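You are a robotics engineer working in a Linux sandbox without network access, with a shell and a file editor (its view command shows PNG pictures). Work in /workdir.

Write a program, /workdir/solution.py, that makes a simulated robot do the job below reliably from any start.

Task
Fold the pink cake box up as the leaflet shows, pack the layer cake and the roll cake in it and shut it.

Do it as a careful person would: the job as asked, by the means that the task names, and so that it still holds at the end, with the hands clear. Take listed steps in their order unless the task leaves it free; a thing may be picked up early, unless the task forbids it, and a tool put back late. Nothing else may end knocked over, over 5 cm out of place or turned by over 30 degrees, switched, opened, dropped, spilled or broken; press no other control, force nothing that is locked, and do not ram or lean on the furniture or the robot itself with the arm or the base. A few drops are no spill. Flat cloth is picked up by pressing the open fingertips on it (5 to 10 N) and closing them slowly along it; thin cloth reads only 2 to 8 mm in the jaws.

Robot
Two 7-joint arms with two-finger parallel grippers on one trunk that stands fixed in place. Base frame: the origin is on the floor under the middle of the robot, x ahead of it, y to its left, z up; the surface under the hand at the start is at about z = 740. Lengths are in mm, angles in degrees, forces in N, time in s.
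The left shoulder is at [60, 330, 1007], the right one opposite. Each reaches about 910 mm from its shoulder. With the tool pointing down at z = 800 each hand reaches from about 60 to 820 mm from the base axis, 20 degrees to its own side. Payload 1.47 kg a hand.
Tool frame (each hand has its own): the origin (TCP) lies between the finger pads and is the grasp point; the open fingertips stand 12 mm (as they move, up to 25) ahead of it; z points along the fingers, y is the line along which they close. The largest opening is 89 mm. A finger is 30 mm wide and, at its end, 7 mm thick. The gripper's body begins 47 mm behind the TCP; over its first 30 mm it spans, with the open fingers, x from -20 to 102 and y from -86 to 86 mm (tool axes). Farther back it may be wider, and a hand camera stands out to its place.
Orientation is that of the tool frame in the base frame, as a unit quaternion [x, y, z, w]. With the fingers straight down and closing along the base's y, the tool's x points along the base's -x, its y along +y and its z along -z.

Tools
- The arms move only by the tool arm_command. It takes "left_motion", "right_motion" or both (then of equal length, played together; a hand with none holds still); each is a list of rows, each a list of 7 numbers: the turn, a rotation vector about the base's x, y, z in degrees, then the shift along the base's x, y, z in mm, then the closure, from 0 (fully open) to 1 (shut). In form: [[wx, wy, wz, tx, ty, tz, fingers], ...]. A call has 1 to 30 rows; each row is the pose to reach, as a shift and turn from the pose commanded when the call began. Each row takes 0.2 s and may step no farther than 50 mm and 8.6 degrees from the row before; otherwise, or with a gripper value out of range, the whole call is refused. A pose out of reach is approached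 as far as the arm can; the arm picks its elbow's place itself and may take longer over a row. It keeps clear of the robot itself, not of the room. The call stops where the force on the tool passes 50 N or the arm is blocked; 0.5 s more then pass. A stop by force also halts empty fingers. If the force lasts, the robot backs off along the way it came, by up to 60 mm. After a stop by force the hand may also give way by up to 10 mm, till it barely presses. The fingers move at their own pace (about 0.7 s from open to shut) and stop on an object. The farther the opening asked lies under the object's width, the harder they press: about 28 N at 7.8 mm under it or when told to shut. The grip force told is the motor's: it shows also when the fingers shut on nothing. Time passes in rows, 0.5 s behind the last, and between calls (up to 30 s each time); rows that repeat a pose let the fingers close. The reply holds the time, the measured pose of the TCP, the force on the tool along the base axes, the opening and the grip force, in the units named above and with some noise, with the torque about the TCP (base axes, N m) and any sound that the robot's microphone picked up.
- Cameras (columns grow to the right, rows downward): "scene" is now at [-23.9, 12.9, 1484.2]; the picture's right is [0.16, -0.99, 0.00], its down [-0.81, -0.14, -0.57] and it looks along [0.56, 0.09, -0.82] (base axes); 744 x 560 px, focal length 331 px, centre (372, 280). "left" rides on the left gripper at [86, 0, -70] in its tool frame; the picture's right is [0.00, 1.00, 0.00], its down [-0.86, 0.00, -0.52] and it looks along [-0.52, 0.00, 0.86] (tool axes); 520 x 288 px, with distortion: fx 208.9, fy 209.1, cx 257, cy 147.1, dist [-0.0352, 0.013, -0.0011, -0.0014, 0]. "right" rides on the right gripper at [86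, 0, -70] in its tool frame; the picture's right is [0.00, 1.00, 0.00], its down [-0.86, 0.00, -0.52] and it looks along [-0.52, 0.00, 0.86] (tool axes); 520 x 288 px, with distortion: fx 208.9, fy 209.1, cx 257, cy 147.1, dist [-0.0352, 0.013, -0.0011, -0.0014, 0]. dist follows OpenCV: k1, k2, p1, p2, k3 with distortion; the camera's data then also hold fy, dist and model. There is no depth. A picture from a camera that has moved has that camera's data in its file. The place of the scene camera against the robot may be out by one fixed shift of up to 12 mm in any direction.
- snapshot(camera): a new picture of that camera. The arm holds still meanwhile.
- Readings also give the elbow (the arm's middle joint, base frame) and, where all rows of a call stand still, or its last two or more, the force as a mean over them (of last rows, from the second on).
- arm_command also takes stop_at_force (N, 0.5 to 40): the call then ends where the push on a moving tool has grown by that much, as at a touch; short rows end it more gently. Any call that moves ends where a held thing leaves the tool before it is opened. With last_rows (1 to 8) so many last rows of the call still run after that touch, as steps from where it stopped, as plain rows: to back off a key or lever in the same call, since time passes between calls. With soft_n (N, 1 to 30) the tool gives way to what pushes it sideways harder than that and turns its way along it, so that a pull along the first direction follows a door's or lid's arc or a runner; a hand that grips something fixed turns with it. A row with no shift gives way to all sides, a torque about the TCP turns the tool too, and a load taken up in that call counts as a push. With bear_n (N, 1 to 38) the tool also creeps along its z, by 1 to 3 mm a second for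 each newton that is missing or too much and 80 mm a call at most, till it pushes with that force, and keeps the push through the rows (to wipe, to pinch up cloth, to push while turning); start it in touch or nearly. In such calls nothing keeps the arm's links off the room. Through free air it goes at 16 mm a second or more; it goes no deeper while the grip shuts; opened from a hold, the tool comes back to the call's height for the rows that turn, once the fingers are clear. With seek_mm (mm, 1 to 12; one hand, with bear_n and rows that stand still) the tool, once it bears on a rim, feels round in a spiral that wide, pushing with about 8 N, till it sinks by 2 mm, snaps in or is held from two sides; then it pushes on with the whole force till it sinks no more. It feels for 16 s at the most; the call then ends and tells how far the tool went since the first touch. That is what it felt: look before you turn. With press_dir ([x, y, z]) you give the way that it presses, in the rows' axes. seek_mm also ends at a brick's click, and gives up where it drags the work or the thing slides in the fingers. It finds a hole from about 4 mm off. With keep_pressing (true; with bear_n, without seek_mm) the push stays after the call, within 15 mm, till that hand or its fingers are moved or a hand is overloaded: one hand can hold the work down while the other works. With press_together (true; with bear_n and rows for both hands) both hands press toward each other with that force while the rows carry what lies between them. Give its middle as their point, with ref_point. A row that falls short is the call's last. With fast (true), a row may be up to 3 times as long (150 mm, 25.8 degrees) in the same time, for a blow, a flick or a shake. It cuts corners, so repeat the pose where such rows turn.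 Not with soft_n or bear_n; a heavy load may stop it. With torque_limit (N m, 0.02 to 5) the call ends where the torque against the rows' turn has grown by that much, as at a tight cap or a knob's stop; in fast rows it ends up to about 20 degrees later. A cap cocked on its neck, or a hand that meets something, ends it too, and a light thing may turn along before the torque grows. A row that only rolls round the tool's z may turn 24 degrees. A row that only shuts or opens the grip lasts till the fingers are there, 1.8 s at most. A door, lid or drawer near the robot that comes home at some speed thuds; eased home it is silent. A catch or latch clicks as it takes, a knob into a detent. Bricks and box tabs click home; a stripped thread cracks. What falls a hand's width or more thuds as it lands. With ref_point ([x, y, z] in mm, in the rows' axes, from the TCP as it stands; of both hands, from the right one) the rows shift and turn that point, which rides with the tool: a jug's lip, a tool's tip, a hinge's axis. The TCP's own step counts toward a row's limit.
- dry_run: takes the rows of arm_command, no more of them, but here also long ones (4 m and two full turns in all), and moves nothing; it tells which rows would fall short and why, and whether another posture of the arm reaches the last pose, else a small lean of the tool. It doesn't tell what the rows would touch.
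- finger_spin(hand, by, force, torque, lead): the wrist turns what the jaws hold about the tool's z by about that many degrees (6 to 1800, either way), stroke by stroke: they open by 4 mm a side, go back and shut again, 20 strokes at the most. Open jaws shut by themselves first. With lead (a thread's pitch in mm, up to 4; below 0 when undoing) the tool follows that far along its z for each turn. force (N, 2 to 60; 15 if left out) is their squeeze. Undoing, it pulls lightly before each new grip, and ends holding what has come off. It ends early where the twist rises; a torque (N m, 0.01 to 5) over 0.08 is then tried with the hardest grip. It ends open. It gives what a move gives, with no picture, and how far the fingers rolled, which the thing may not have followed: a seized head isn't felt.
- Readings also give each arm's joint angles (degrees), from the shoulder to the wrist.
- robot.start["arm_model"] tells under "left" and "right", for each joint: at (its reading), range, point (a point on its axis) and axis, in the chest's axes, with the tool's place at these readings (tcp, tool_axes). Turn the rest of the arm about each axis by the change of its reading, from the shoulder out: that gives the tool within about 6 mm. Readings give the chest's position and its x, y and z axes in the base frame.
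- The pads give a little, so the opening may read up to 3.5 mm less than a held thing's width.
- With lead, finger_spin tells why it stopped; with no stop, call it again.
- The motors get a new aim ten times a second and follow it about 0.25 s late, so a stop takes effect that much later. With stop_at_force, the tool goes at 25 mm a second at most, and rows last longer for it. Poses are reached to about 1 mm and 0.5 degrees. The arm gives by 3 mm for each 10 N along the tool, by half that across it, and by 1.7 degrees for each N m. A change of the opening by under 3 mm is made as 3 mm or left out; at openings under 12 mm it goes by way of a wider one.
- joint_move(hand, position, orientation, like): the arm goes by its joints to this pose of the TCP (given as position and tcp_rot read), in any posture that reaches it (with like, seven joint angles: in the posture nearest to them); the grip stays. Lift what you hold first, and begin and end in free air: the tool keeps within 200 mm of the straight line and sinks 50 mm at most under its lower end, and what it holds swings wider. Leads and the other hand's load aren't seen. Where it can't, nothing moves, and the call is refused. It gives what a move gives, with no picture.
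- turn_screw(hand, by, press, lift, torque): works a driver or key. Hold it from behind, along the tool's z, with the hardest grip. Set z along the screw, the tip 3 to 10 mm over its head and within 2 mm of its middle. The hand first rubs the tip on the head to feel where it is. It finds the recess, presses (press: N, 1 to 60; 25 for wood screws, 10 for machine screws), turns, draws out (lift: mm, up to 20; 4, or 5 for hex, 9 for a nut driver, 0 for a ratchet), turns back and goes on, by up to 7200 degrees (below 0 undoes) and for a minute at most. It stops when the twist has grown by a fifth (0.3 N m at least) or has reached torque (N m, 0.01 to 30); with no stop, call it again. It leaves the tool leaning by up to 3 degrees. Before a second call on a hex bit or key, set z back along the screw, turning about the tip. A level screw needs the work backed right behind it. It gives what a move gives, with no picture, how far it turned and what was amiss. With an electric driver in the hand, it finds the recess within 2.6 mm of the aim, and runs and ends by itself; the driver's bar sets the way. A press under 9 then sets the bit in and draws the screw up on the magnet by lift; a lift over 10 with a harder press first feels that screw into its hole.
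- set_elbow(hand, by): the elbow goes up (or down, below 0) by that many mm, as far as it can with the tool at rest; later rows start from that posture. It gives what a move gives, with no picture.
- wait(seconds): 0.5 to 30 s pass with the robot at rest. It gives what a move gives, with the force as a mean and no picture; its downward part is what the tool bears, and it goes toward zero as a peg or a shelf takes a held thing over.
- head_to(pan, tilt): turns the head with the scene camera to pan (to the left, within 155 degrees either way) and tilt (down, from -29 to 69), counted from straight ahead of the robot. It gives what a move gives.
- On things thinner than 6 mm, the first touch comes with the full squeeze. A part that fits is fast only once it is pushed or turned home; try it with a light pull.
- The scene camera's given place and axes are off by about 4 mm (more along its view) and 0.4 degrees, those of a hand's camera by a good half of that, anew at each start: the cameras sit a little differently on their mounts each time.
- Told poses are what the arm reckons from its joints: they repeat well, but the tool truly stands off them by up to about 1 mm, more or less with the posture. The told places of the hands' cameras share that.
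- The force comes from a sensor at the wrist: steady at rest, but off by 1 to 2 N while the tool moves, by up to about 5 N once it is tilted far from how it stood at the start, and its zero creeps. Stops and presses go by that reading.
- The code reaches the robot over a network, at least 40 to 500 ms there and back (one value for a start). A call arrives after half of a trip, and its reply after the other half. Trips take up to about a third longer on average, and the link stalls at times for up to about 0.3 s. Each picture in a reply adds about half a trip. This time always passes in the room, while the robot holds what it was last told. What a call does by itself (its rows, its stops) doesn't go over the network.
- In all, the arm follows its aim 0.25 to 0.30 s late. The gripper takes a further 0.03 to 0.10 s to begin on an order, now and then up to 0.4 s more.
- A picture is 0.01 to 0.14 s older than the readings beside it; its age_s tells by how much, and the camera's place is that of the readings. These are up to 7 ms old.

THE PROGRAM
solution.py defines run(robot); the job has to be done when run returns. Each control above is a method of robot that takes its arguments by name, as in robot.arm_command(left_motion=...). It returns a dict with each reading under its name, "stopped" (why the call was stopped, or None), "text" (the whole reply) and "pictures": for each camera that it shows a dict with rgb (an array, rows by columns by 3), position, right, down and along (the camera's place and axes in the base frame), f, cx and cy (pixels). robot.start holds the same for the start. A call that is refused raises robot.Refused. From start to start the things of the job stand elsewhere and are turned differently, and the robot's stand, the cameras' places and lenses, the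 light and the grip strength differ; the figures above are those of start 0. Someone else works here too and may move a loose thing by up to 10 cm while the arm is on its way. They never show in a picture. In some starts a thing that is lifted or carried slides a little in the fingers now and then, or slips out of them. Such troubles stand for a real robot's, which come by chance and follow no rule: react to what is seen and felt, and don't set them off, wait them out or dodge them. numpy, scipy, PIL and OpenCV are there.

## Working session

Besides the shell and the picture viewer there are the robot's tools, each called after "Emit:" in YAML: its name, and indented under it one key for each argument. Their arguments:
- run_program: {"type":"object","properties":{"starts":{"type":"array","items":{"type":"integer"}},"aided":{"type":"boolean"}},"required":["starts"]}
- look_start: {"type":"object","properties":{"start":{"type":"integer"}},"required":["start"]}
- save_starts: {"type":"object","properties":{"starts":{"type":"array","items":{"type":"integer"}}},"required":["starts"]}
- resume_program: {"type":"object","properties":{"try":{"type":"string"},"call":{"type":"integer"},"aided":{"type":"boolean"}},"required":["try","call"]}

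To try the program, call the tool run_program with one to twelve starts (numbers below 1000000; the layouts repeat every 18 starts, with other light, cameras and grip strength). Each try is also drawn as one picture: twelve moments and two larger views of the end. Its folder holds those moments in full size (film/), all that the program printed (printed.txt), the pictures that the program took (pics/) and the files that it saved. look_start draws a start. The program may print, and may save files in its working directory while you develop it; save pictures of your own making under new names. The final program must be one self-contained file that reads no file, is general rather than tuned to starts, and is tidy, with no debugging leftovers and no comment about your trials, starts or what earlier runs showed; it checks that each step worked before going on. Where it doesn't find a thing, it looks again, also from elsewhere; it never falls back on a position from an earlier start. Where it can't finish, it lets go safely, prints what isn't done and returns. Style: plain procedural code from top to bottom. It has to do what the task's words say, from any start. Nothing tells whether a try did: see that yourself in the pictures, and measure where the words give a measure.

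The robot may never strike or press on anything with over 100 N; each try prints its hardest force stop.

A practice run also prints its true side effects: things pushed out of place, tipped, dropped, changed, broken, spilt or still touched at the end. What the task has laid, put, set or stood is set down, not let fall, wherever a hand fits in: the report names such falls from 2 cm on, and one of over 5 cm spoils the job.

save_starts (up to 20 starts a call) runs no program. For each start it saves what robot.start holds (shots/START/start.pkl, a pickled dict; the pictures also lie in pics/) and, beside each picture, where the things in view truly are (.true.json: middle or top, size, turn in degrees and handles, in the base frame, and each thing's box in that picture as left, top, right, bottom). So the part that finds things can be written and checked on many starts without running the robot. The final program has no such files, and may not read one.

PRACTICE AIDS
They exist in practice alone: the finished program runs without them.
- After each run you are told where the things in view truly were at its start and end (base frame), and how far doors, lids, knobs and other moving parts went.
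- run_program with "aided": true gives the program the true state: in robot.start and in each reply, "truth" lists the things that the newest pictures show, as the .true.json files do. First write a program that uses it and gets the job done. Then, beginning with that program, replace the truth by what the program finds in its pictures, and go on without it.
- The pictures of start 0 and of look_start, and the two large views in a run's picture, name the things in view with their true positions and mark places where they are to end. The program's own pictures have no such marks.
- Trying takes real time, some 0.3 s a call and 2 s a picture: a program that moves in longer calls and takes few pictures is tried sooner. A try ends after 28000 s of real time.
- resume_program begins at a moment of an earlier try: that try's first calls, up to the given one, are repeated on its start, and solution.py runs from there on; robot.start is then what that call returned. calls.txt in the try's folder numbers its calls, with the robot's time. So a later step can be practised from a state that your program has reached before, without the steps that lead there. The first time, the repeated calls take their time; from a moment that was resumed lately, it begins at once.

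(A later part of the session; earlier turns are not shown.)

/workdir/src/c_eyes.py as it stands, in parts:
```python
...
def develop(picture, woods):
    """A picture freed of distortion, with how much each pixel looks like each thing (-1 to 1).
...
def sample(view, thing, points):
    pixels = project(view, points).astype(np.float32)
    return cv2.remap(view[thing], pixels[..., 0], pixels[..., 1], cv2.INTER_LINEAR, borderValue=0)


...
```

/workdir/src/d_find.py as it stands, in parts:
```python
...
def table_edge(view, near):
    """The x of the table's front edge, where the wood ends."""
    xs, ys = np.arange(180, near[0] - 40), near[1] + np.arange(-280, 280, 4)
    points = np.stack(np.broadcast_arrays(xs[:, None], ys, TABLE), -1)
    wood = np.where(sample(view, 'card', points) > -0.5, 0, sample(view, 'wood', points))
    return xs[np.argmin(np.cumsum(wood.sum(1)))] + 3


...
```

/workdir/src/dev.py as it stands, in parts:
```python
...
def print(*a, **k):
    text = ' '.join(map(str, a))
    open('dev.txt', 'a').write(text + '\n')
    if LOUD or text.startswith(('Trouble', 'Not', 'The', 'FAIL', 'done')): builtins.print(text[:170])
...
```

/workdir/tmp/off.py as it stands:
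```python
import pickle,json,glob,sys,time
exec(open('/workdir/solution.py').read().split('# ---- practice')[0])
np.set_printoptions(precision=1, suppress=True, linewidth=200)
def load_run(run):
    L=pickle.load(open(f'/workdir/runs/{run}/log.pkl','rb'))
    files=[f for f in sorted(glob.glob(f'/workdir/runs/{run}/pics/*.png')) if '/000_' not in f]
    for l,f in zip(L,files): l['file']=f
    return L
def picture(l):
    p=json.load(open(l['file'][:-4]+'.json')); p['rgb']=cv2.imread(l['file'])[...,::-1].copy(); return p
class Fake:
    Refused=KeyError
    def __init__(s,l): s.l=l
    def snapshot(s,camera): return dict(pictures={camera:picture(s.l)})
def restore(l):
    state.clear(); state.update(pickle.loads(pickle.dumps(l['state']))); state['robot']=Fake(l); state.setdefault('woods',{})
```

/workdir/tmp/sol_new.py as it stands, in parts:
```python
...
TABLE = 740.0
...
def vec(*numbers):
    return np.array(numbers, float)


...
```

Emit:
run_program:
  starts: [306,307,308,309,310,311,312,313,314,315]

```text
start 306: the program ran to its end; ended at 830 s after 326 calls; force stops 0; side effects: none; picture: runs/144_start306/film.png
truly, at the start (base frame, mm): pink cake box middle [434.0, 80.0, 741.0], turned -120.0 degrees; layer cake middle [655.0, 398.0, 769.0], turned -51.0 degrees; pink cake box inside top [438.0, 78.0, 742.0], turned -120.0 degrees; roll cake middle [618.0, -226.0, 769.0], turned 132.0 degrees
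truly, at the end (base frame, mm): pink cake box right wall top middle [436.0, -41.0, 799.0], turned to 88.2 degrees (shut 90.0, open 0.0); pink cake box left wall top middle [438.0, 146.0, 799.0], turned to 87.8 degrees (shut 90.0, open 0.0); pink cake box right outer wall middle [436.0, -44.0, 770.0], turned to 89.5 degrees (shut 90.0, open 0.0); pink cake box left outer wall middle [438.0, 148.0, 770.0], turned to 89.5 degrees (shut 90.0, open 0.0); pink cake box right inner wall middle [436.0, -38.0, 771.0], turned to 91.1 degrees (shut 90.0, open 0.0); pink cake box right lid wing middle [434.0, -32.0, 775.0], turned to 98.4 degrees (shut 90.0, open 0.0); pink cake box left inner wall middle [438.0, 143.0, 771.0], turned to 91.5 degrees (shut 90.0, open 0.0); red work board middle [618.0, -226.0, 746.0], turned 132.0 degrees; pink cake box lid middle [437.0, 52.0, 797.0], turned to 90.8 degrees (shut 90.0, open 0.0); pink cake box front wall middle [373.0, 53.0, 770.0], turned to 89.3 degrees (shut 90.0, open 0.0); pink cake box tuck flap middle [375.0, 53.0, 769.0], turned to 88.8 degrees (shut 90.0, open 0.0); pink cake box back wall middle [500.0, 52.0, 770.0], turned to 91.1 degrees (shut 90.0, open 0.0); black work board middle [655.0, 398.0, 746.0], turned -51.0 degrees
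truly, parts that move: pink cake box left front ear turns from 90 (shut) to 0 (open) degrees: -0 at the start, -13.6 to 165.9 on the way, 89.6 at the end; pink cake box left inner wall turns from 90 (shut) to 0 (open) degrees: 0 at the start, 0 to 107.4 on the way, 91.5 at the end; pink cake box left wall top turns from 90 (shut) to 0 (open) degrees: 0 at the start, -0.1 to 103.5 on the way, 87.8 at the end; pink cake box left outer wall turns from 90 (shut) to 0 (open) degrees: 0 at the start, -0.7 to 90.5 on the way, 89.5 at the end; pink cake box front wall turns from 90 (shut) to 0 (open) degrees: 0 at the start, 0 to 144.5 on the way, 89.3 at the end; pink cake box right inner wall turns from 90 (shut) to 0 (open) degrees: 0 at the start, 0 to 106.4 on the way, 91.1 at the end; pink cake box back wall turns from 90 (shut) to 0 (open) degrees: -0 at the start, -1.6 to 91.3 on the way, 91.1 at the end; pink cake box left back ear turns from 90 (shut) to 0 (open) degrees: 0 at the start, -1.2 to 160.8 on the way, 89.6 at the end
Trouble while trying to pack the layer cake: the layer cake has slipped in the fingers
The box is folded, packed and shut.

start 307: the program ran to its end; ended at 775 s after 299 calls; force stops 0; side effects: none; picture: runs/144_start307/film.png
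truly, at the start (base frame, mm): pink cake box middle [550.0, -13.0, 741.0], turned -92.0 degrees; layer cake middle [731.0, 365.0, 769.0], turned -19.0 degrees; pink cake box inside top [554.0, -13.0, 742.0], turned -92.0 degrees; roll cake middle [679.0, -310.0, 769.0], turned -159.0 degrees; pink cake box left inner wall middle [557.0, 174.0, 741.0], turned to 0.0 degrees (shut 90.0, open 0.0); pink cake box left wall top middle [556.0, 143.0, 741.0], turned to 0.0 degrees (shut 90.0, open 0.0); pink cake box left outer wall middle [555.0, 112.0, 741.0], turned to 0.0 degrees (shut 90.0, open 0.0); black work board middle [731.0, 365.0, 746.0], turned -19.0 degrees; pink cake box left front ear middle [464.0, 112.0, 741.0], turned to -0.0 degrees (shut 90.0, open 0.0); pink cake box left back ear middle [646.0, 105.0, 741.0], turned to 0.0 degrees (shut 90.0, open 0.0); pink cake box left lid wing middle [740.0, 89.0, 741.0], turned to 0.0 degrees (shut 90.0, open 0.0); pink cake box front wall middle [458.0, -9.0, 741.0], turned to 0.0 degrees (shut 90.0, open 0.0); pink cake box back wall middle [642.0, -16.0, 741.0], turned to -0.0 degrees (shut 90.0, open 0.0)
truly, at the end (base frame, mm): pink cake box right wall top middle [494.0, -95.0, 799.0], turned to 88.0 degrees (shut 90.0, open 0.0); pink cake box left wall top middle [505.0, 92.0, 799.0], turned to 88.3 degrees (shut 90.0, open 0.0); pink cake box right outer wall middle [494.0, -97.0, 770.0], turned to 89.5 degrees (shut 90.0, open 0.0); pink cake box left outer wall middle [505.0, 94.0, 770.0], turned to 89.5 degrees (shut 90.0, open 0.0); pink cake box right inner wall middle [494.0, -92.0, 771.0], turned to 91.2 degrees (shut 90.0, open 0.0); pink cake box right lid wing middle [493.0, -86.0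, 775.0], turned to 97.8 degrees (shut 90.0, open 0.0); red work board middle [679.0, -310.0, 746.0], turned -159.0 degrees; pink cake box lid middle [500.0, -2.0, 797.0], turned to 90.8 degrees (shut 90.0, open 0.0); pink cake box front wall middle [436.0, 2.0, 770.0], turned to 89.3 degrees (shut 90.0, open 0.0); pink cake box back wall middle [562.0, -5.0, 770.0], turned to 91.1 degrees (shut 90.0, open 0.0); black work board middle [731.0, 365.0, 746.0], turned -19.0 degrees
truly, parts that move: pink cake box left inner wall turns from 90 (shut) to 0 (open) degrees: 0 at the start, 0 to 106.2 on the way, 90.9 at the end; pink cake box left wall top turns from 90 (shut) to 0 (open) degrees: 0 at the start, -0.1 to 100.8 on the way, 88.3 at the end; pink cake box left outer wall turns from 90 (shut) to 0 (open) degrees: 0 at the start, -0.6 to 90.4 on the way, 89.5 at the end; pink cake box left front ear turns from 90 (shut) to 0 (open) degrees: -0 at the start, -13 to 163.7 on the way, 89.6 at the end; pink cake box left back ear turns from 90 (shut) to 0 (open) degrees: 0 at the start, -1.2 to 160.8 on the way, 89.6 at the end; pink cake box left lid wing turns from 90 (shut) to 0 (open) degrees: 0 at the start, 0 to 162.3 on the way, 96.8 at the end; pink cake box front wall turns from 90 (shut) to 0 (open) degrees: 0 at the start, 0 to 144.2 on the way, 89.3 at the end; pink cake box back wall turns from 90 (shut) to 0 (open) degrees: -0 at the start, -1.6 to 91.3 on the way, 91.1 at the end
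The box is folded, packed and shut.

start 308: the program ran to its end; ended at 790 s after 313 calls; force stops 0; side effects: none; picture: runs/144_start308/film.png
truly, at the start (base frame, mm): pink cake box middle [411.0, 98.0, 741.0], turned -60.0 degrees; layer cake middle [604.0, 328.0, 771.0], turned 33.0 degrees; pink cake box inside top [414.0, 100.0, 742.0], turned -60.0 degrees; roll cake middle [608.0, -270.0, 769.0], turned -143.0 degrees; pink cake box right wall top middle [490.0, -37.0, 741.0], turned to -0.0 degrees (shut 90.0, open 0.0); pink cake box right inner wall middle [506.0, -63.0, 741.0], turned to -0.0 degrees (shut 90.0, open 0.0); pink cake box right outer wall middle [474.0, -10.0, 741.0], turned to -0.0 degrees (shut 90.0, open 0.0); pink cake box right front ear middle [394.0, -53.0, 741.0], turned to -0.0 degrees (shut 90.0, open 0.0); pink cake box left back ear middle [428.0, 249.0, 741.0], turned to 0.0 degrees (shut 90.0, open 0.0); pink cake box left outer wall middle [348.0, 206.0, 741.0], turned to 0.0 degrees (shut 90.0, open 0.0); pink cake box left wall top middle [332.0, 233.0, 741.0], turned to 0.0 degrees (shut 90.0, open 0.0); pink cake box left inner wall middle [316.0, 259.0, 741.0], turned to 0.0 degrees (shut 90.0, open 0.0); pink cake box right back ear middle [551.0, 39.0, 741.0], turned to -0.0 degrees (shut 90.0, open 0.0); pink cake box back wall middle [491.0, 145.0, 741.0], turned to 0.0 degrees (shut 90.0, open 0.0); pink cake box left lid wing middle [516.0, 287.0, 741.0], turned to -0.0 degrees (shut 90.0, open 0.0); pink cake box left front ear middle [271.0, 157.0, 741.0], turned to 0.0 degrees (shut 90.0, open 0.0)
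truly, at the end (base frame, mm): pink cake box right wall top middle [440.0, -94.0, 799.0], turned to 88.4 degrees (shut 90.0, open 0.0); pink cake box left wall top middle [434.0, 93.0, 799.0], turned to 88.7 degrees (shut 90.0, open 0.0); pink cake box right outer wall middle [440.0, -97.0, 770.0], turned to 89.5 degrees (shut 90.0, open 0.0); pink cake box left outer wall middle [434.0, 95.0, 770.0], turned to 89.5 degrees (shut 90.0, open 0.0); pink cake box right inner wall middle [440.0, -91.0, 771.0], turned to 90.9 degrees (shut 90.0, open 0.0); pink cake box left inner wall middle [434.0, 90.0, 770.0], turned to 90.5 degrees (shut 90.0, open 0.0); pink cake box right lid wing middle [438.0, -85.0, 775.0], turned to 98.8 degrees (shut 90.0, open 0.0); red work board middle [608.0, -270.0, 746.0], turned -143.0 degrees; black work board middle [604.0, 327.0, 746.0], turned 34.0 degrees; pink cake box lid middle [437.0, -1.0, 797.0], turned to 90.9 degrees (shut 90.0, open 0.0); pink cake box front wall middle [373.0, -3.0, 770.0], turned to 89.4 degrees (shut 90.0, open 0.0); pink cake box tuck flap middle [375.0, -3.0, 769.0], turned to 88.6 degrees (shut 90.0, open 0.0); pink cake box back wall middle [500.0, 1.0, 770.0], turned to 91.0 degrees (shut 90.0, open 0.0)
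truly, parts that move: pink cake box right wall top turns from 90 (shut) to 0 (open) degrees: -0 at the start, -0.1 to 103.7 on the way, 88.4 at the end; pink cake box right inner wall turns from 90 (shut) to 0 (open) degrees: -0 at the start, -0 to 106.8 on the way, 90.9 at the end; pink cake box right outer wall turns from 90 (shut) to 0 (open) degrees: -0 at the start, -0 to 90.5 on the way, 89.5 at the end; pink cake box right front ear turns from 90 (shut) to 0 (open) degrees: -0 at the start, -14 to 163.7 on the way, 89.6 at the end; pink cake box left back ear turns from 90 (shut) to 0 (open) degrees: 0 at the start, -1.2 to 162.6 on the way, 89.6 at the end; pink cake box left outer wall turns from 90 (shut) to 0 (open) degrees: 0 at the start, -0.9 to 90.5 on the way, 89.5 at the end; pink cake box left wall top turns from 90 (shut) to 0 (open) degrees: 0 at the start, -0.1 to 101.1 on the way, 88.7 at the end; pink cake box left inner wall turns from 90 (shut) to 0 (open) degrees: 0 at the start, 0 to 106.9 on the way, 90.5 at the end
The box is folded, packed and shut.

start 309: the program ran to its end; ended at 843 s after 310 calls; force stops 0; side effects: none; picture: runs/144_start309/film.png
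truly, at the start (base frame, mm): pink cake box middle [489.0, 102.0, 741.0], turned -55.0 degrees; layer cake middle [676.0, 382.0, 770.0], turned -82.0 degrees; pink cake box inside top [493.0, 104.0, 742.0], turned -55.0 degrees; roll cake middle [633.0, -283.0, 769.0], turned -146.0 degrees; pink cake box right front ear middle [484.0, -50.0, 741.0], turned to -0.0 degrees (shut 90.0, open 0.0); pink cake box left back ear middle [495.0, 254.0, 741.0], turned to 0.0 degrees (shut 90.0, open 0.0); pink cake box left inner wall middle [383.0, 256.0, 741.0], turned to -0.0 degrees (shut 90.0, open 0.0); pink cake box left lid wing middle [581.0, 297.0, 741.0], turned to 0.1 degrees (shut 90.0, open 0.0); pink cake box left wall top middle [401.0, 230.0, 741.0], turned to -0.0 degrees (shut 90.0, open 0.0); pink cake box left outer wall middle [419.0, 205.0, 741.0], turned to 0.0 degrees (shut 90.0, open 0.0); pink cake box right wall top middle [578.0, -27.0, 741.0], turned to 0.0 degrees (shut 90.0, open 0.0); pink cake box right inner wall middle [596.0, -52.0, 741.0], turned to 0.0 degrees (shut 90.0, open 0.0); pink cake box right outer wall middle [560.0, -1.0, 741.0], turned to -0.0 degrees (shut 90.0, open 0.0); pink cake box front wall middle [414.0, 49.0, 741.0], turned to -0.0 degrees (shut 90.0, open 0.0); black work board middle [676.0, 382.0, 747.0], turned -82.0 degrees; pink cake box back wall middle [566.0, 154.0, 741.0], turned to 0.0 degrees (shut 90.0, open 0.0)
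truly, at the end (base frame, mm): pink cake box right wall top middle [450.0, -98.0, 799.0], turned to 88.8 degrees (shut 90.0, open 0.0); pink cake box left wall top middle [451.0, 90.0, 799.0], turned to 89.5 degrees (shut 90.0, open 0.0); pink cake box right outer wall middle [450.0, -100.0, 770.0], turned to 89.5 degrees (shut 90.0, open 0.0); pink cake box right inner wall middle [450.0, -95.0, 770.0], turned to 90.4 degrees (shut 90.0, open 0.0); pink cake box right lid wing middle [448.0, -89.0, 775.0], turned to 97.0 degrees (shut 90.0, open 0.0); pink cake box left outer wall middle [451.0, 92.0, 770.0], turned to 89.5 degrees (shut 90.0, open 0.0); pink cake box left inner wall middle [451.0, 87.0, 770.0], turned to 89.7 degrees (shut 90.0, open 0.0); red work board middle [633.0, -283.0, 746.0], turned -146.0 degrees; pink cake box lid middle [451.0, -4.0, 797.0], turned to 91.1 degrees (shut 90.0, open 0.0); pink cake box front wall middle [387.0, -3.0, 770.0], turned to 89.5 degrees (shut 90.0, open 0.0); pink cake box back wall middle [513.0, -4.0, 770.0], turned to 90.9 degrees (shut 90.0, open 0.0); black work board middle [679.0, 378.0, 746.0], turned -84.0 degrees
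truly, parts that move: pink cake box right front ear turns from 90 (shut) to 0 (open) degrees: -0 at the start, -11.8 to 164.5 on the way, 89.6 at the end; pink cake box left back ear turns from 90 (shut) to 0 (open) degrees: 0 at the start, -1.2 to 160.5 on the way, 89.6 at the end; pink cake box left inner wall turns from 90 (shut) to 0 (open) degrees: -0 at the start, -0 to 106.8 on the way, 89.7 at the end; pink cake box left lid wing turns from 90 (shut) to 0 (open) degrees: 0.1 at the start, 0.1 to 166.3 on the way, 99.4 at the end; pink cake box left wall top turns from 90 (shut) to 0 (open) degrees: -0 at the start, -0.1 to 102.9 on the way, 89.5 at the end; pink cake box left outer wall turns from 90 (shut) to 0 (open) degrees: 0 at the start, -0.8 to 90.5 on the way, 89.5 at the end; pink cake box right wall top turns from 90 (shut) to 0 (open) degrees: 0 at the start, -0.1 to 103.7 on the way, 88.8 at the end; pink cake box right inner wall turns from 90 (shut) to 0 (open) degrees: 0 at the start, 0 to 106.2 on the way, 90.4 at the end
The box is folded, packed and shut.

start 310: the program ran to its end; ended at 746 s after 293 calls; force stops 0; side effects: none; picture: runs/144_start310/film.png
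truly, at the start (base frame, mm): pink cake box middle [562.0, -28.0, 741.0], turned -108.0 degrees; layer cake middle [671.0, 388.0, 769.0], turned -150.0 degrees; pink cake box inside top [566.0, -29.0, 742.0], turned -108.0 degrees; roll cake middle [711.0, -298.0, 769.0], turned -155.0 degrees; pink cake box right front ear middle [438.0, -115.0, 741.0], turned to -0.0 degrees (shut 90.0, open 0.0); pink cake box right inner wall middle [504.0, -206.0, 741.0], turned to 0.0 degrees (shut 90.0, open 0.0); pink cake box right wall top middle [513.0, -176.0, 741.0], turned to 0.0 degrees (shut 90.0, open 0.0); pink cake box right outer wall middle [523.0, -147.0, 741.0], turned to 0.0 degrees (shut 90.0, open 0.0); pink cake box left front ear middle [513.0, 116.0, 741.0], turned to -0.0 degrees (shut 90.0, open 0.0); pink cake box right back ear middle [611.0, -172.0, 741.0], turned to 0.0 degrees (shut 90.0, open 0.0); pink cake box front wall middle [474.0, 1.0, 741.0], turned to 0.0 degrees (shut 90.0, open 0.0); pink cake box left inner wall middle [620.0, 150.0, 741.0], turned to 0.0 degrees (shut 90.0, open 0.0); pink cake box left wall top middle [610.0, 121.0, 741.0], turned to 0.0 degrees (shut 90.0, open 0.0); pink cake box left outer wall middle [601.0, 91.0, 741.0], turned to 0.0 degrees (shut 90.0, open 0.0); pink cake box back wall middle [650.0, -57.0, 741.0], turned to -0.0 degrees (shut 90.0, open 0.0); pink cake box right lid wing middle [705.0, -190.0, 741.0], turned to 0.0 degrees (shut 90.0, open 0.0)
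truly, at the end (base frame, mm): pink cake box middle [507.0, 2.0, 741.0], turned -89.0 degrees; pink cake box left wall top middle [505.0, 96.0, 799.0], turned to 88.1 degrees (shut 90.0, open 0.0); pink cake box right wall top middle [508.0, -91.0, 799.0], turned to 87.9 degrees (shut 90.0, open 0.0); pink cake box left outer wall middle [505.0, 98.0, 770.0], turned to 89.5 degrees (shut 90.0, open 0.0); pink cake box right outer wall middle [508.0, -94.0, 770.0], turned to 89.5 degrees (shut 90.0, open 0.0); pink cake box left inner wall middle [505.0, 93.0, 771.0], turned to 91.2 degrees (shut 90.0, open 0.0); pink cake box right inner wall middle [508.0, -88.0, 771.0], turned to 91.4 degrees (shut 90.0, open 0.0); pink cake box right lid wing middle [507.0, -82.0, 775.0], turned to 98.6 degrees (shut 90.0, open 0.0); pink cake box lid middle [507.0, 2.0, 797.0], turned to 91.1 degrees (shut 90.0, open 0.0); black work board middle [671.0, 388.0, 746.0], turned -150.0 degrees; red work board middle [711.0, -298.0, 746.0], turned -155.0 degrees; pink cake box front wall middle [443.0, 1.0, 770.0], turned to 89.4 degrees (shut 90.0, open 0.0); pink cake box back wall middle [570.0, 3.0, 770.0], turned to 90.8 degrees (shut 90.0, open 0.0)
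truly, parts that move: pink cake box right front ear turns from 90 (shut) to 0 (open) degrees: -0 at the start, -13.1 to 164.1 on the way, 89.6 at the end; pink cake box right inner wall turns from 90 (shut) to 0 (open) degrees: 0 at the start, 0 to 105.4 on the way, 91.4 at the end; pink cake box right wall top turns from 90 (shut) to 0 (open) degrees: 0 at the start, -0.2 to 103.7 on the way, 87.9 at the end; pink cake box right outer wall turns from 90 (shut) to 0 (open) degrees: 0 at the start, 0 to 90.5 on the way, 89.5 at the end; pink cake box left front ear turns from 90 (shut) to 0 (open) degrees: -0 at the start, -13.1 to 169.6 on the way, 89.6 at the end; pink cake box right back ear turns from 90 (shut) to 0 (open) degrees: 0 at the start, -3.5 to 162.7 on the way, 89.6 at the end; pink cake box front wall turns from 90 (shut) to 0 (open) degrees: 0 at the start, 0 to 144.2 on the way, 89.4 at the end; pink cake box left inner wall turns from 90 (shut) to 0 (open) degrees: 0 at the start, 0 to 106.3 on the way, 91.2 at the end
The box is folded, packed and shut.

start 311: the program ran to its end; ended at 830 s after 294 calls; force stops 0; side effects: none; picture: runs/144_start311/film.png
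truly, at the start (base frame, mm): pink cake box middle [459.0, 7.0, 741.0], turned -99.0 degrees; layer cake middle [595.0, 325.0, 769.0], turned 129.0 degrees; pink cake box inside top [463.0, 6.0, 742.0], turned -99.0 degrees; roll cake middle [640.0, -354.0, 769.0], turned 159.0 degrees; pink cake box left inner wall middle [488.0, 192.0, 741.0], turned to 0.0 degrees (shut 90.0, open 0.0); pink cake box left wall top middle [483.0, 161.0, 741.0], turned to 0.0 degrees (shut 90.0, open 0.0); pink cake box left outer wall middle [478.0, 130.0, 741.0], turned to 0.0 degrees (shut 90.0, open 0.0); pink cake box left front ear middle [388.0, 141.0, 741.0], turned to -0.0 degrees (shut 90.0, open 0.0); pink cake box left back ear middle [567.0, 113.0, 741.0], turned to 0.0 degrees (shut 90.0, open 0.0); black work board middle [595.0, 325.0, 746.0], turned 129.0 degrees; pink cake box right inner wall middle [430.0, -178.0, 741.0], turned to 0.0 degrees (shut 90.0, open 0.0); pink cake box right wall top middle [435.0, -148.0, 741.0], turned to 0.0 degrees (shut 90.0, open 0.0); pink cake box right outer wall middle [439.0, -117.0, 741.0], turned to 0.0 degrees (shut 90.0, open 0.0); pink cake box right front ear middle [350.0, -100.0, 741.0], turned to -0.0 degrees (shut 90.0, open 0.0); pink cake box right back ear middle [530.0, -128.0, 741.0], turned to 0.0 degrees (shut 90.0, open 0.0); pink cake box left lid wing middle [660.0, 86.0, 741.0], turned to 0.0 degrees (shut 90.0, open 0.0)
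truly, at the end (base frame, mm): pink cake box middle [449.0, -1.0, 741.0], turned -91.0 degrees; pink cake box right wall top middle [447.0, -95.0, 799.0], turned to 88.4 degrees (shut 90.0, open 0.0); pink cake box left wall top middle [451.0, 92.0, 799.0], turned to 89.8 degrees (shut 90.0, open 0.0); pink cake box right outer wall middle [447.0, -97.0, 770.0], turned to 89.5 degrees (shut 90.0, open 0.0); pink cake box left outer wall middle [451.0, 95.0, 770.0], turned to 89.5 degrees (shut 90.0, open 0.0); pink cake box right inner wall middle [447.0, -92.0, 771.0], turned to 90.9 degrees (shut 90.0, open 0.0); pink cake box right lid wing middle [446.0, -86.0, 775.0], turned to 97.9 degrees (shut 90.0, open 0.0); pink cake box left inner wall middle [451.0, 89.0, 770.0], turned to 89.5 degrees (shut 90.0, open 0.0); black work board middle [595.0, 325.0, 746.0], turned 129.0 degrees; pink cake box lid middle [449.0, -1.0, 797.0], turned to 91.1 degrees (shut 90.0, open 0.0); red work board middle [640.0, -354.0, 746.0], turned 159.0 degrees; pink cake box front wall middle [385.0, 0.0, 770.0], turned to 89.6 degrees (shut 90.0, open 0.0); pink cake box back wall middle [512.0, -3.0, 770.0], turned to 90.8 degrees (shut 90.0, open 0.0)
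truly, parts that move: pink cake box left inner wall turns from 90 (shut) to 0 (open) degrees: 0 at the start, 0 to 107 on the way, 89.5 at the end; pink cake box left wall top turns from 90 (shut) to 0 (open) degrees: 0 at the start, -0.1 to 100.8 on the way, 89.8 at the end; pink cake box left outer wall turns from 90 (shut) to 0 (open) degrees: 0 at the start, -0.5 to 90.5 on the way, 89.5 at the end; pink cake box left front ear turns from 90 (shut) to 0 (open) degrees: -0 at the start, -17.9 to 162.9 on the way, 89.6 at the end; pink cake box left back ear turns from 90 (shut) to 0 (open) degrees: 0 at the start, -1.2 to 165.2 on the way, 89.6 at the end; pink cake box right inner wall turns from 90 (shut) to 0 (open) degrees: 0 at the start, 0 to 104.9 on the way, 90.9 at the end; pink cake box right wall top turns from 90 (shut) to 0 (open) degrees: 0 at the start, -0.1 to 103.7 on the way, 88.4 at the end; pink cake box right outer wall turns from 90 (shut) to 0 (open) degrees: 0 at the start, 0 to 90.5 on the way, 89.5 at the end
The box is folded, packed and shut.

start 312: the program ran to its end; ended at 734 s after 299 calls; force stops 0; side effects: none; picture: runs/144_start312/film.png
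truly, at the start (base frame, mm): pink cake box middle [547.0, 90.0, 741.0], turned -106.0 degrees; layer cake middle [638.0, 435.0, 769.0], turned -50.0 degrees; pink cake box inside top [550.0, 88.0, 742.0], turned -106.0 degrees; roll cake middle [618.0, -220.0, 769.0], turned -93.0 degrees; bread plate middle [520.0, -950.0, 795.0], turned 0.0 degrees; noodle dough middle [749.0, -921.0, 799.0], turned 0.0 degrees; dough plate middle [750.0, -920.0, 795.0], turned 0.0 degrees
truly, at the end (base frame, mm): pink cake box middle [463.0, 0.0, 741.0], turned -91.0 degrees; pink cake box left wall top middle [464.0, 94.0, 799.0], turned to 91.1 degrees (shut 90.0, open 0.0); pink cake box right wall top middle [462.0, -93.0, 799.0], turned to 88.4 degrees (shut 90.0, open 0.0); pink cake box left outer wall middle [464.0, 96.0, 770.0], turned to 89.5 degrees (shut 90.0, open 0.0); pink cake box right outer wall middle [462.0, -96.0, 770.0], turned to 89.5 degrees (shut 90.0, open 0.0); pink cake box left inner wall middle [464.0, 91.0, 770.0], turned to 88.2 degrees (shut 90.0, open 0.0); pink cake box right inner wall middle [462.0, -91.0, 771.0], turned to 90.8 degrees (shut 90.0, open 0.0); pink cake box right lid wing middle [460.0, -84.0, 775.0], turned to 99.0 degrees (shut 90.0, open 0.0); red work board middle [618.0, -220.0, 746.0], turned -93.0 degrees; pink cake box lid middle [463.0, 0.0, 797.0], turned to 91.0 degrees (shut 90.0, open 0.0); pink cake box front wall middle [399.0, 1.0, 770.0], turned to 89.4 degrees (shut 90.0, open 0.0); pink cake box tuck flap middle [401.0, 1.0, 769.0], turned to 88.5 degrees (shut 90.0, open 0.0); pink cake box back wall middle [526.0, 0.0, 770.0], turned to 90.9 degrees (shut 90.0, open 0.0); black work board middle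 [638.0, 435.0, 746.0], turned -50.0 degrees
truly, parts that move: pink cake box left front ear turns from 90 (shut) to 0 (open) degrees: -0 at the start, -12.8 to 164.7 on the way, 89.6 at the end; pink cake box left inner wall turns from 90 (shut) to 0 (open) degrees: 0 at the start, 0 to 106 on the way, 88.2 at the end; pink cake box left wall top turns from 90 (shut) to 0 (open) degrees: 0 at the start, -0.1 to 102.9 on the way, 91.1 at the end; pink cake box left outer wall turns from 90 (shut) to 0 (open) degrees: 0 at the start, -0.6 to 90.5 on the way, 89.5 at the end; pink cake box front wall turns from 90 (shut) to 0 (open) degrees: 0 at the start, 0 to 144 on the way, 89.4 at the end; pink cake box back wall turns from 90 (shut) to 0 (open) degrees: -0 at the start, -1.6 to 91.3 on the way, 90.9 at the end; pink cake box left back ear turns from 90 (shut) to 0 (open) degrees: 0 at the start, -1.2 to 164.7 on the way, 89.6 at the end; pink cake box right outer wall turns from 90 (shut) to 0 (open) degrees: 0 at the start, 0 to 90.5 on the way, 89.5 at the end
The box is folded, packed and shut.

start 313: the program ran to its end; ended at 826 s after 311 calls; force stops 0; side effects: none; picture: runs/144_start313/film.png
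truly, at the start (base frame, mm): pink cake box middle [517.0, -22.0, 741.0], turned -125.0 degrees; layer cake middle [707.0, 318.0, 769.0], turned -7.0 degrees; pink cake box inside top [521.0, -24.0, 742.0], turned -125.0 degrees; roll cake middle [695.0, -264.0, 771.0], turned -152.0 degrees
truly, at the end (base frame, mm): pink cake box middle [451.0, -5.0, 741.0], turned -93.0 degrees; pink cake box right wall top middle [446.0, -98.0, 799.0], turned to 87.9 degrees (shut 90.0, open 0.0); pink cake box left wall top middle [456.0, 89.0, 799.0], turned to 87.9 degrees (shut 90.0, open 0.0); pink cake box right outer wall middle [446.0, -101.0, 770.0], turned to 89.5 degrees (shut 90.0, open 0.0); pink cake box right inner wall middle [447.0, -95.0, 771.0], turned to 91.4 degrees (shut 90.0, open 0.0); pink cake box left outer wall middle [456.0, 91.0, 770.0], turned to 89.5 degrees (shut 90.0, open 0.0); pink cake box right lid wing middle [445.0, -88.0, 775.0], turned to 99.1 degrees (shut 90.0, open 0.0); pink cake box left inner wall middle [456.0, 86.0, 771.0], turned to 91.4 degrees (shut 90.0, open 0.0); pink cake box lid middle [451.0, -5.0, 797.0], turned to 90.9 degrees (shut 90.0, open 0.0); pink cake box front wall middle [388.0, -1.0, 770.0], turned to 89.3 degrees (shut 90.0, open 0.0); pink cake box back wall middle [514.0, -8.0, 770.0], turned to 91.1 degrees (shut 90.0, open 0.0); red work board middle [695.0, -268.0, 746.0], turned -154.0 degrees; black work board middle [707.0, 318.0, 746.0], turned -7.0 degrees
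truly, parts that move: pink cake box right inner wall turns from 90 (shut) to 0 (open) degrees: -0 at the start, -0 to 107 on the way, 91.4 at the end; pink cake box right wall top turns from 90 (shut) to 0 (open) degrees: -0 at the start, -0.2 to 103.6 on the way, 87.9 at the end; pink cake box right back ear turns from 90 (shut) to 0 (open) degrees: 0 at the start, -2.5 to 162.1 on the way, 89.6 at the end; pink cake box right outer wall turns from 90 (shut) to 0 (open) degrees: 0.1 at the start, 0 to 90.5 on the way, 89.5 at the end; pink cake box back wall turns from 90 (shut) to 0 (open) degrees: 0 at the start, -1.6 to 91.3 on the way, 91.1 at the end; pink cake box left outer wall turns from 90 (shut) to 0 (open) degrees: -0 at the start, -0.5 to 90.5 on the way, 89.5 at the end; pink cake box left back ear turns from 90 (shut) to 0 (open) degrees: -0 at the start, -1.2 to 162 on the way, 89.6 at the end; pink cake box left wall top turns from 90 (shut) to 0 (open) degrees: -0 at the start, -0 to 98.8 on the way, 87.9 at the end
The box is folded, packed and shut.

start 314: the program ran to its end; ended at 181 s after 89 calls; force stops 0; side effects: none; picture: runs/144_start314/film.png
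truly, at the start (base frame, mm): pink cake box middle [504.0, -22.0, 741.0], turned -111.0 degrees; layer cake middle [657.0, 383.0, 769.0], turned -27.0 degrees; pink cake box inside top [507.0, -23.0, 742.0], turned -111.0 degrees; roll cake middle [612.0, -313.0, 769.0], turned -51.0 degrees
truly, at the end (base frame, mm): pink cake box middle [284.0, 41.0, 741.0], turned -111.0 degrees; layer cake middle [657.0, 383.0, 769.0], turned -27.0 degrees; pink cake box inside top [288.0, 40.0, 742.0], turned -111.0 degrees; roll cake middle [612.0, -313.0, 769.0], turned -51.0 degrees; pink cake box left inner wall middle [351.0, 216.0, 741.0], turned to -0.0 degrees (shut 90.0, open 0.0); pink cake box left wall top middle [340.0, 187.0, 741.0], turned to -0.0 degrees (shut 90.0, open 0.0); pink cake box left front ear middle [243.0, 187.0, 742.0], turned to 0.3 degrees (shut 90.0, open 0.0); pink cake box left outer wall middle [329.0, 158.0, 741.0], turned to 0.0 degrees (shut 90.0, open 0.0); pink cake box right inner wall middle [217.0, -134.0, 741.0], turned to 0.1 degrees (shut 90.0, open 0.0); red work board middle [612.0, -313.0, 746.0], turned -51.0 degrees; pink cake box right lid wing middle [419.0, -128.0, 741.0], turned to 0.3 degrees (shut 90.0, open 0.0); pink cake box left back ear middle [413.0, 122.0, 741.0], turned to 0.3 degrees (shut 90.0, open 0.0); pink cake box right back ear middle [326.0, -105.0, 741.0], turned to 0.2 degrees (shut 90.0, open 0.0); pink cake box right wall top middle [228.0, -105.0, 741.0], turned to 0.1 degrees (shut 90.0, open 0.0); black work board middle [657.0, 383.0, 746.0], turned -27.0 degrees
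truly, parts that move: pink cake box left front ear turns from 90 (shut) to 0 (open) degrees: -0 at the start, -0 to 0.3 on the way, 0.3 at the end; pink cake box right inner wall turns from 90 (shut) to 0 (open) degrees: 0 at the start, 0 to 0.1 on the way, 0.1 at the end; pink cake box right wall top turns from 90 (shut) to 0 (open) degrees: 0 at the start, 0 to 0.1 on the way, 0.1 at the end; pink cake box right outer wall turns from 90 (shut) to 0 (open) degrees: 0 at the start, 0 to 0.3 on the way, 0.2 at the end; pink cake box right front ear turns from 90 (shut) to 0 (open) degrees: -0 at the start, -0 to 0.4 on the way, 0.4 at the end; pink cake box right back ear turns from 90 (shut) to 0 (open) degrees: 0 at the start, 0 to 0.2 on the way, 0.2 at the end; pink cake box back wall turns from 90 (shut) to 0 (open) degrees: -0 at the start, -0.2 to 0.2 on the way, 0 at the end; pink cake box left outer wall turns from 90 (shut) to 0 (open) degrees: 0 at the start, 0 to 0 on the way, 0 at the end
Trouble while trying to raise the front wall: a hand fell short of its pose
Trouble while trying to raise the front wall: a hand fell short of its pose
Trouble while trying to raise the front wall: a hand fell short of its pose
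Not done: could not raise the front wall (it did not work in 3 tries); the steps after it are left undone.

start 315: the program ran to its end; ended at 727 s after 292 calls; force stops 0; side effects: none; picture: runs/144_start315/film.png
truly, at the start (base frame, mm): pink cake box middle [377.0, 116.0, 741.0], turned -81.0 degrees; layer cake middle [523.0, 374.0, 769.0], turned 102.0 degrees; pink cake box inside top [381.0, 117.0, 742.0], turned -81.0 degrees; roll cake middle [607.0, -270.0, 769.0], turned 150.0 degrees; pink cake box left back ear middle [448.0, 250.0, 741.0], turned to 0.0 degrees (shut 90.0, open 0.0); pink cake box left inner wall middle [348.0, 301.0, 741.0], turned to 0.0 degrees (shut 90.0, open 0.0); pink cake box left wall top middle [353.0, 270.0, 741.0], turned to 0.0 degrees (shut 90.0, open 0.0); black work board middle [523.0, 374.0, 746.0], turned 102.0 degrees; pink cake box left outer wall middle [358.0, 239.0, 741.0], turned to 0.0 degrees (shut 90.0, open 0.0); pink cake box left lid wing middle [544.0, 253.0, 741.0], turned to 0.0 degrees (shut 90.0, open 0.0); pink cake box back wall middle [469.0, 130.0, 741.0], turned to -0.0 degrees (shut 90.0, open 0.0); pink cake box left front ear middle [268.0, 222.0, 741.0], turned to -0.0 degrees (shut 90.0, open 0.0); pink cake box lid middle [559.0, 145.0, 741.0], turned to 0.0 degrees (shut 90.0, open 0.0); pink cake box front wall middle [286.0, 102.0, 741.0], turned to 0.0 degrees (shut 90.0, open 0.0); pink cake box tuck flap middle [646.0, 159.0, 741.0], turned to -0.0 degrees (shut 90.0, open 0.0); pink cake box right back ear middle [486.0, 10.0, 741.0], turned to 0.0 degrees (shut 90.0, open 0.0)
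truly, at the end (base frame, mm): pink cake box middle [434.0, 5.0, 741.0], turned -90.0 degrees; pink cake box left wall top middle [435.0, 99.0, 799.0], turned to 88.4 degrees (shut 90.0, open 0.0); pink cake box right wall top middle [434.0, -88.0, 799.0], turned to 90.2 degrees (shut 90.0, open 0.0); pink cake box left outer wall middle [435.0, 101.0, 770.0], turned to 89.5 degrees (shut 90.0, open 0.0); pink cake box right outer wall middle [434.0, -91.0, 770.0], turned to 89.6 degrees (shut 90.0, open 0.0); pink cake box left inner wall middle [435.0, 96.0, 771.0], turned to 90.9 degrees (shut 90.0, open 0.0); pink cake box right inner wall middle [434.0, -86.0, 770.0], turned to 89.5 degrees (shut 90.0, open 0.0); pink cake box right lid wing middle [432.0, -79.0, 775.0], turned to 97.7 degrees (shut 90.0, open 0.0); black work board middle [523.0, 374.0, 746.0], turned 102.0 degrees; red work board middle [607.0, -270.0, 746.0], turned 150.0 degrees; pink cake box lid middle [434.0, 5.0, 797.0], turned to 90.9 degrees (shut 90.0, open 0.0); pink cake box front wall middle [370.0, 6.0, 770.0], turned to 89.3 degrees (shut 90.0, open 0.0); pink cake box back wall middle [497.0, 5.0, 770.0], turned to 91.1 degrees (shut 90.0, open 0.0)
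truly, parts that move: pink cake box left back ear turns from 90 (shut) to 0 (open) degrees: 0 at the start, -1.2 to 162.2 on the way, 89.6 at the end; pink cake box left inner wall turns from 90 (shut) to 0 (open) degrees: 0 at the start, 0 to 106.4 on the way, 90.9 at the end; pink cake box left wall top turns from 90 (shut) to 0 (open) degrees: 0 at the start, -0.1 to 103.4 on the way, 88.4 at the end; pink cake box left outer wall turns from 90 (shut) to 0 (open) degrees: 0 at the start, -0.5 to 90.5 on the way, 89.5 at the end; pink cake box left lid wing turns from 90 (shut) to 0 (open) degrees: 0 at the start, 0 to 165 on the way, 98.4 at the end; pink cake box back wall turns from 90 (shut) to 0 (open) degrees: -0 at the start, -1.6 to 91.3 on the way, 91.1 at the end; pink cake box left front ear turns from 90 (shut) to 0 (open) degrees: -0 at the start, -13.2 to 165.2 on the way, 89.6 at the end; pink cake box lid turns from 90 (shut) to 0 (open) degrees: 0 at the start, -5.1 to 90.9 on the way, 90.9 at the end
The box is folded, packed and shut.
```

View /workdir/runs/144_start314/film.png

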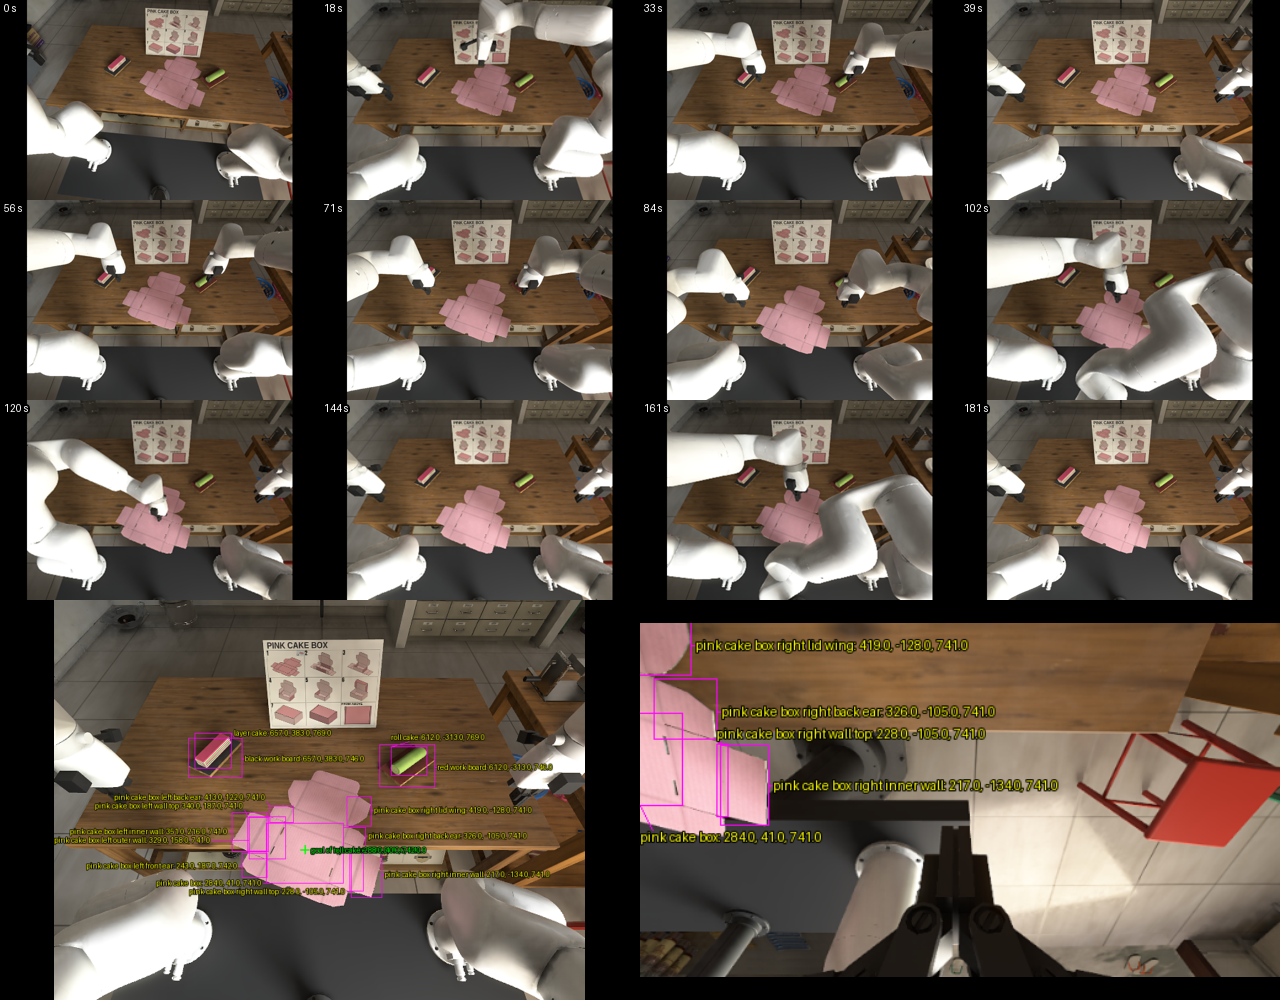

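```bash
cd /workdir; cp solution.py tmp/final_144.py; sed -n '36,62p' runs/144_start314/calls.txt | cut -c1-200; for f in runs/*_start8/dev.txt runs/135_start206/dev.txt; do echo $f; grep -E "survey|drag|short|raise the front" $f | cut -c1-200| tail -4; done
```

```text
36 77.9 s arm_command
37 80.6 s arm_command
38 81.8 s arm_command
39 83.9 s arm_command
40 84.2 s snapshot
41 87.2 s arm_command
42 88.3 s arm_command
43 89.8 s arm_command
44 91.0 s arm_command
45 94.4 s joint_move
46 96.3 s arm_command
47 97.7 s arm_command
48 99.2 s arm_command
49 100.2 s arm_command
50 102.1 s arm_command
51 105.2 s arm_command
52 106.1 s arm_command
53 107.8 s joint_move
54 112.3 s joint_move
55 112.5 s snapshot
56 117.1 s arm_command
57 118.4 s arm_command
58 119.8 s arm_command
59 121.0 s arm_command
60 126.0 s joint_move
61 128.0 s arm_command
62 129.3 s arm_command
runs/072_start8/dev.txt
runs/076_start8/dev.txt
     survey [-1.6 -1.6  0.4] edge 297.0 corr [ 14.8 -10.  -13.1   0.1]
  52 drag the blank to  [431.  16. -22.] err [-0.9 -1.9 -0.1] 
  65 drag the blank to  [404.  20. -22.] err [ 0.  -2.  -0.1] 
 112 raise the front wa [406.  19. -22.] err [-0.9 -1.8 -0.1] front=86/83
runs/078_start8/dev.txt
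runs/079_start8/dev.txt
runs/080_start8/dev.txt
runs/081_start8/dev.txt
runs/082_start8/dev.txt
   [short] shut the lid arm_command ['left hand out of reach, approached as far as the arm can: row 7 (row 7: joint 4 at its end (1 is at the shoulder); short by 14.0 mm and 0.0 degrees)'] [[291.0, 15
Trouble while trying to shut the lid: a hand fell short of its pose
   [short] shut the lid arm_command ['left hand out of reach, approached as far as the arm can: row 1 (row 1: joint 4 at its end (1 is at the shoulder); short by 17.0 mm and 0.0 degrees)'] [[289.0, 15
The left hand could not move away freely: a hand fell short of its pose
runs/121_start8/dev.txt
   [short] fold the right wall arm_command ['left hand out of reach, approached as far as the arm can: row 14 (row 14: joint 6, 7 at its end (1 is at the shoulder); short by 3.0 mm and 4.0 degrees)'] 
Trouble while trying to fold the right wall: a hand fell short of its pose
   [short] fold the right wall arm_command ['left hand out of reach, approached as far as the arm can: row 1 (row 1: joint 6, 7 at its end (1 is at the shoulder); short by 11.0 mm and 0.0 degrees)'] [
The left hand could not move away freely: a hand fell short of its pose
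runs/129_start8/dev.txt
runs/130_start8/dev.txt
runs/131_start8/dev.txt
runs/132_start8/dev.txt
runs/133_start8/dev.txt
runs/135_start206/dev.txt
     survey [-1.6 -1.2  0.2] edge 302.5 corr [-1.5  1.   9.2 -0.3]
  54 drag the blank to  [436.  17. -20.] err [-0.3 -0.3 -0.1] 
  68 drag the blank to  [412.  22. -20.] err [-0.3 -0.2 -0.3] 
 115 raise the front wa [414.  21. -20.] err [-2.  -0.8 -0.1] front=86/83
```

```bash
cd /workdir; ls runs/144_start314/pics | grep png | head -8; cat > tmp/ed.py <<'EOF'
exec(open('/workdir/tmp/off.py').read())
fs=sorted(glob.glob('runs/144_start314/pics/*right.png'))[1:3]
woods=[]; ims=[]
for f in fs:
    p=picture(dict(file=f)); view=develop(p,woods)
    for thing in ('card', 'wood'):
        view[thing][165:, 225:295] = view[thing][225:, 190:330] = view[thing][250:] = 0
    near=vec(504,-22,-21)
    print(f,woods[-1],table_edge(view,near))
    xs, ys = np.arange(180, near[0] - 40), near[1] + np.arange(-280, 280, 4)
    points = np.stack(np.broadcast_arrays(xs[:, None], ys, TABLE), -1)
    wood = np.where(sample(view, 'card', points) > -0.5, 0, sample(view, 'wood', points))
    print(wood.sum(1)[::8].round())
    ims.append(np.vstack([p['rgb'][...,::-1],cv2.cvtColor(np.uint8((view['wood']+1)*127),cv2.COLOR_GRAY2BGR)]))
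cv2.imwrite('tmp/m.png',np.hstack(ims))
EOF
python3 tmp/ed.py
```

```text
000_left.png
000_right.png
000_scene.png
005_scene.png
008_right.png
011_right.png
013_scene.png
015_scene.png
runs/144_start314/pics/008_right.png [ 0.2 -0.3] 183.0
[ 65.  65.  67.  73.  78.  22.  25.  26.  28.  28.  28.  29.  31.  33.  39. 101. 109. 109. 109. 109. 109.  97.  88.  82.  72.  53.  46.  36.  30.  25.  19.  13.  12.  12.  11.   0.]
runs/144_start314/pics/011_right.png [ 0.3 -0.4] 183.0
[ 12.   9.   5.   2.   0.   9.   9.  10.  13.   9.  10.   9.   6.   4.   1.  97. 107. 107. 107. 107. 107.  97.  88.  82.  72.  66.  58.  52.  45.  39.  34.  31.  26.  24.   4.   0.]
```

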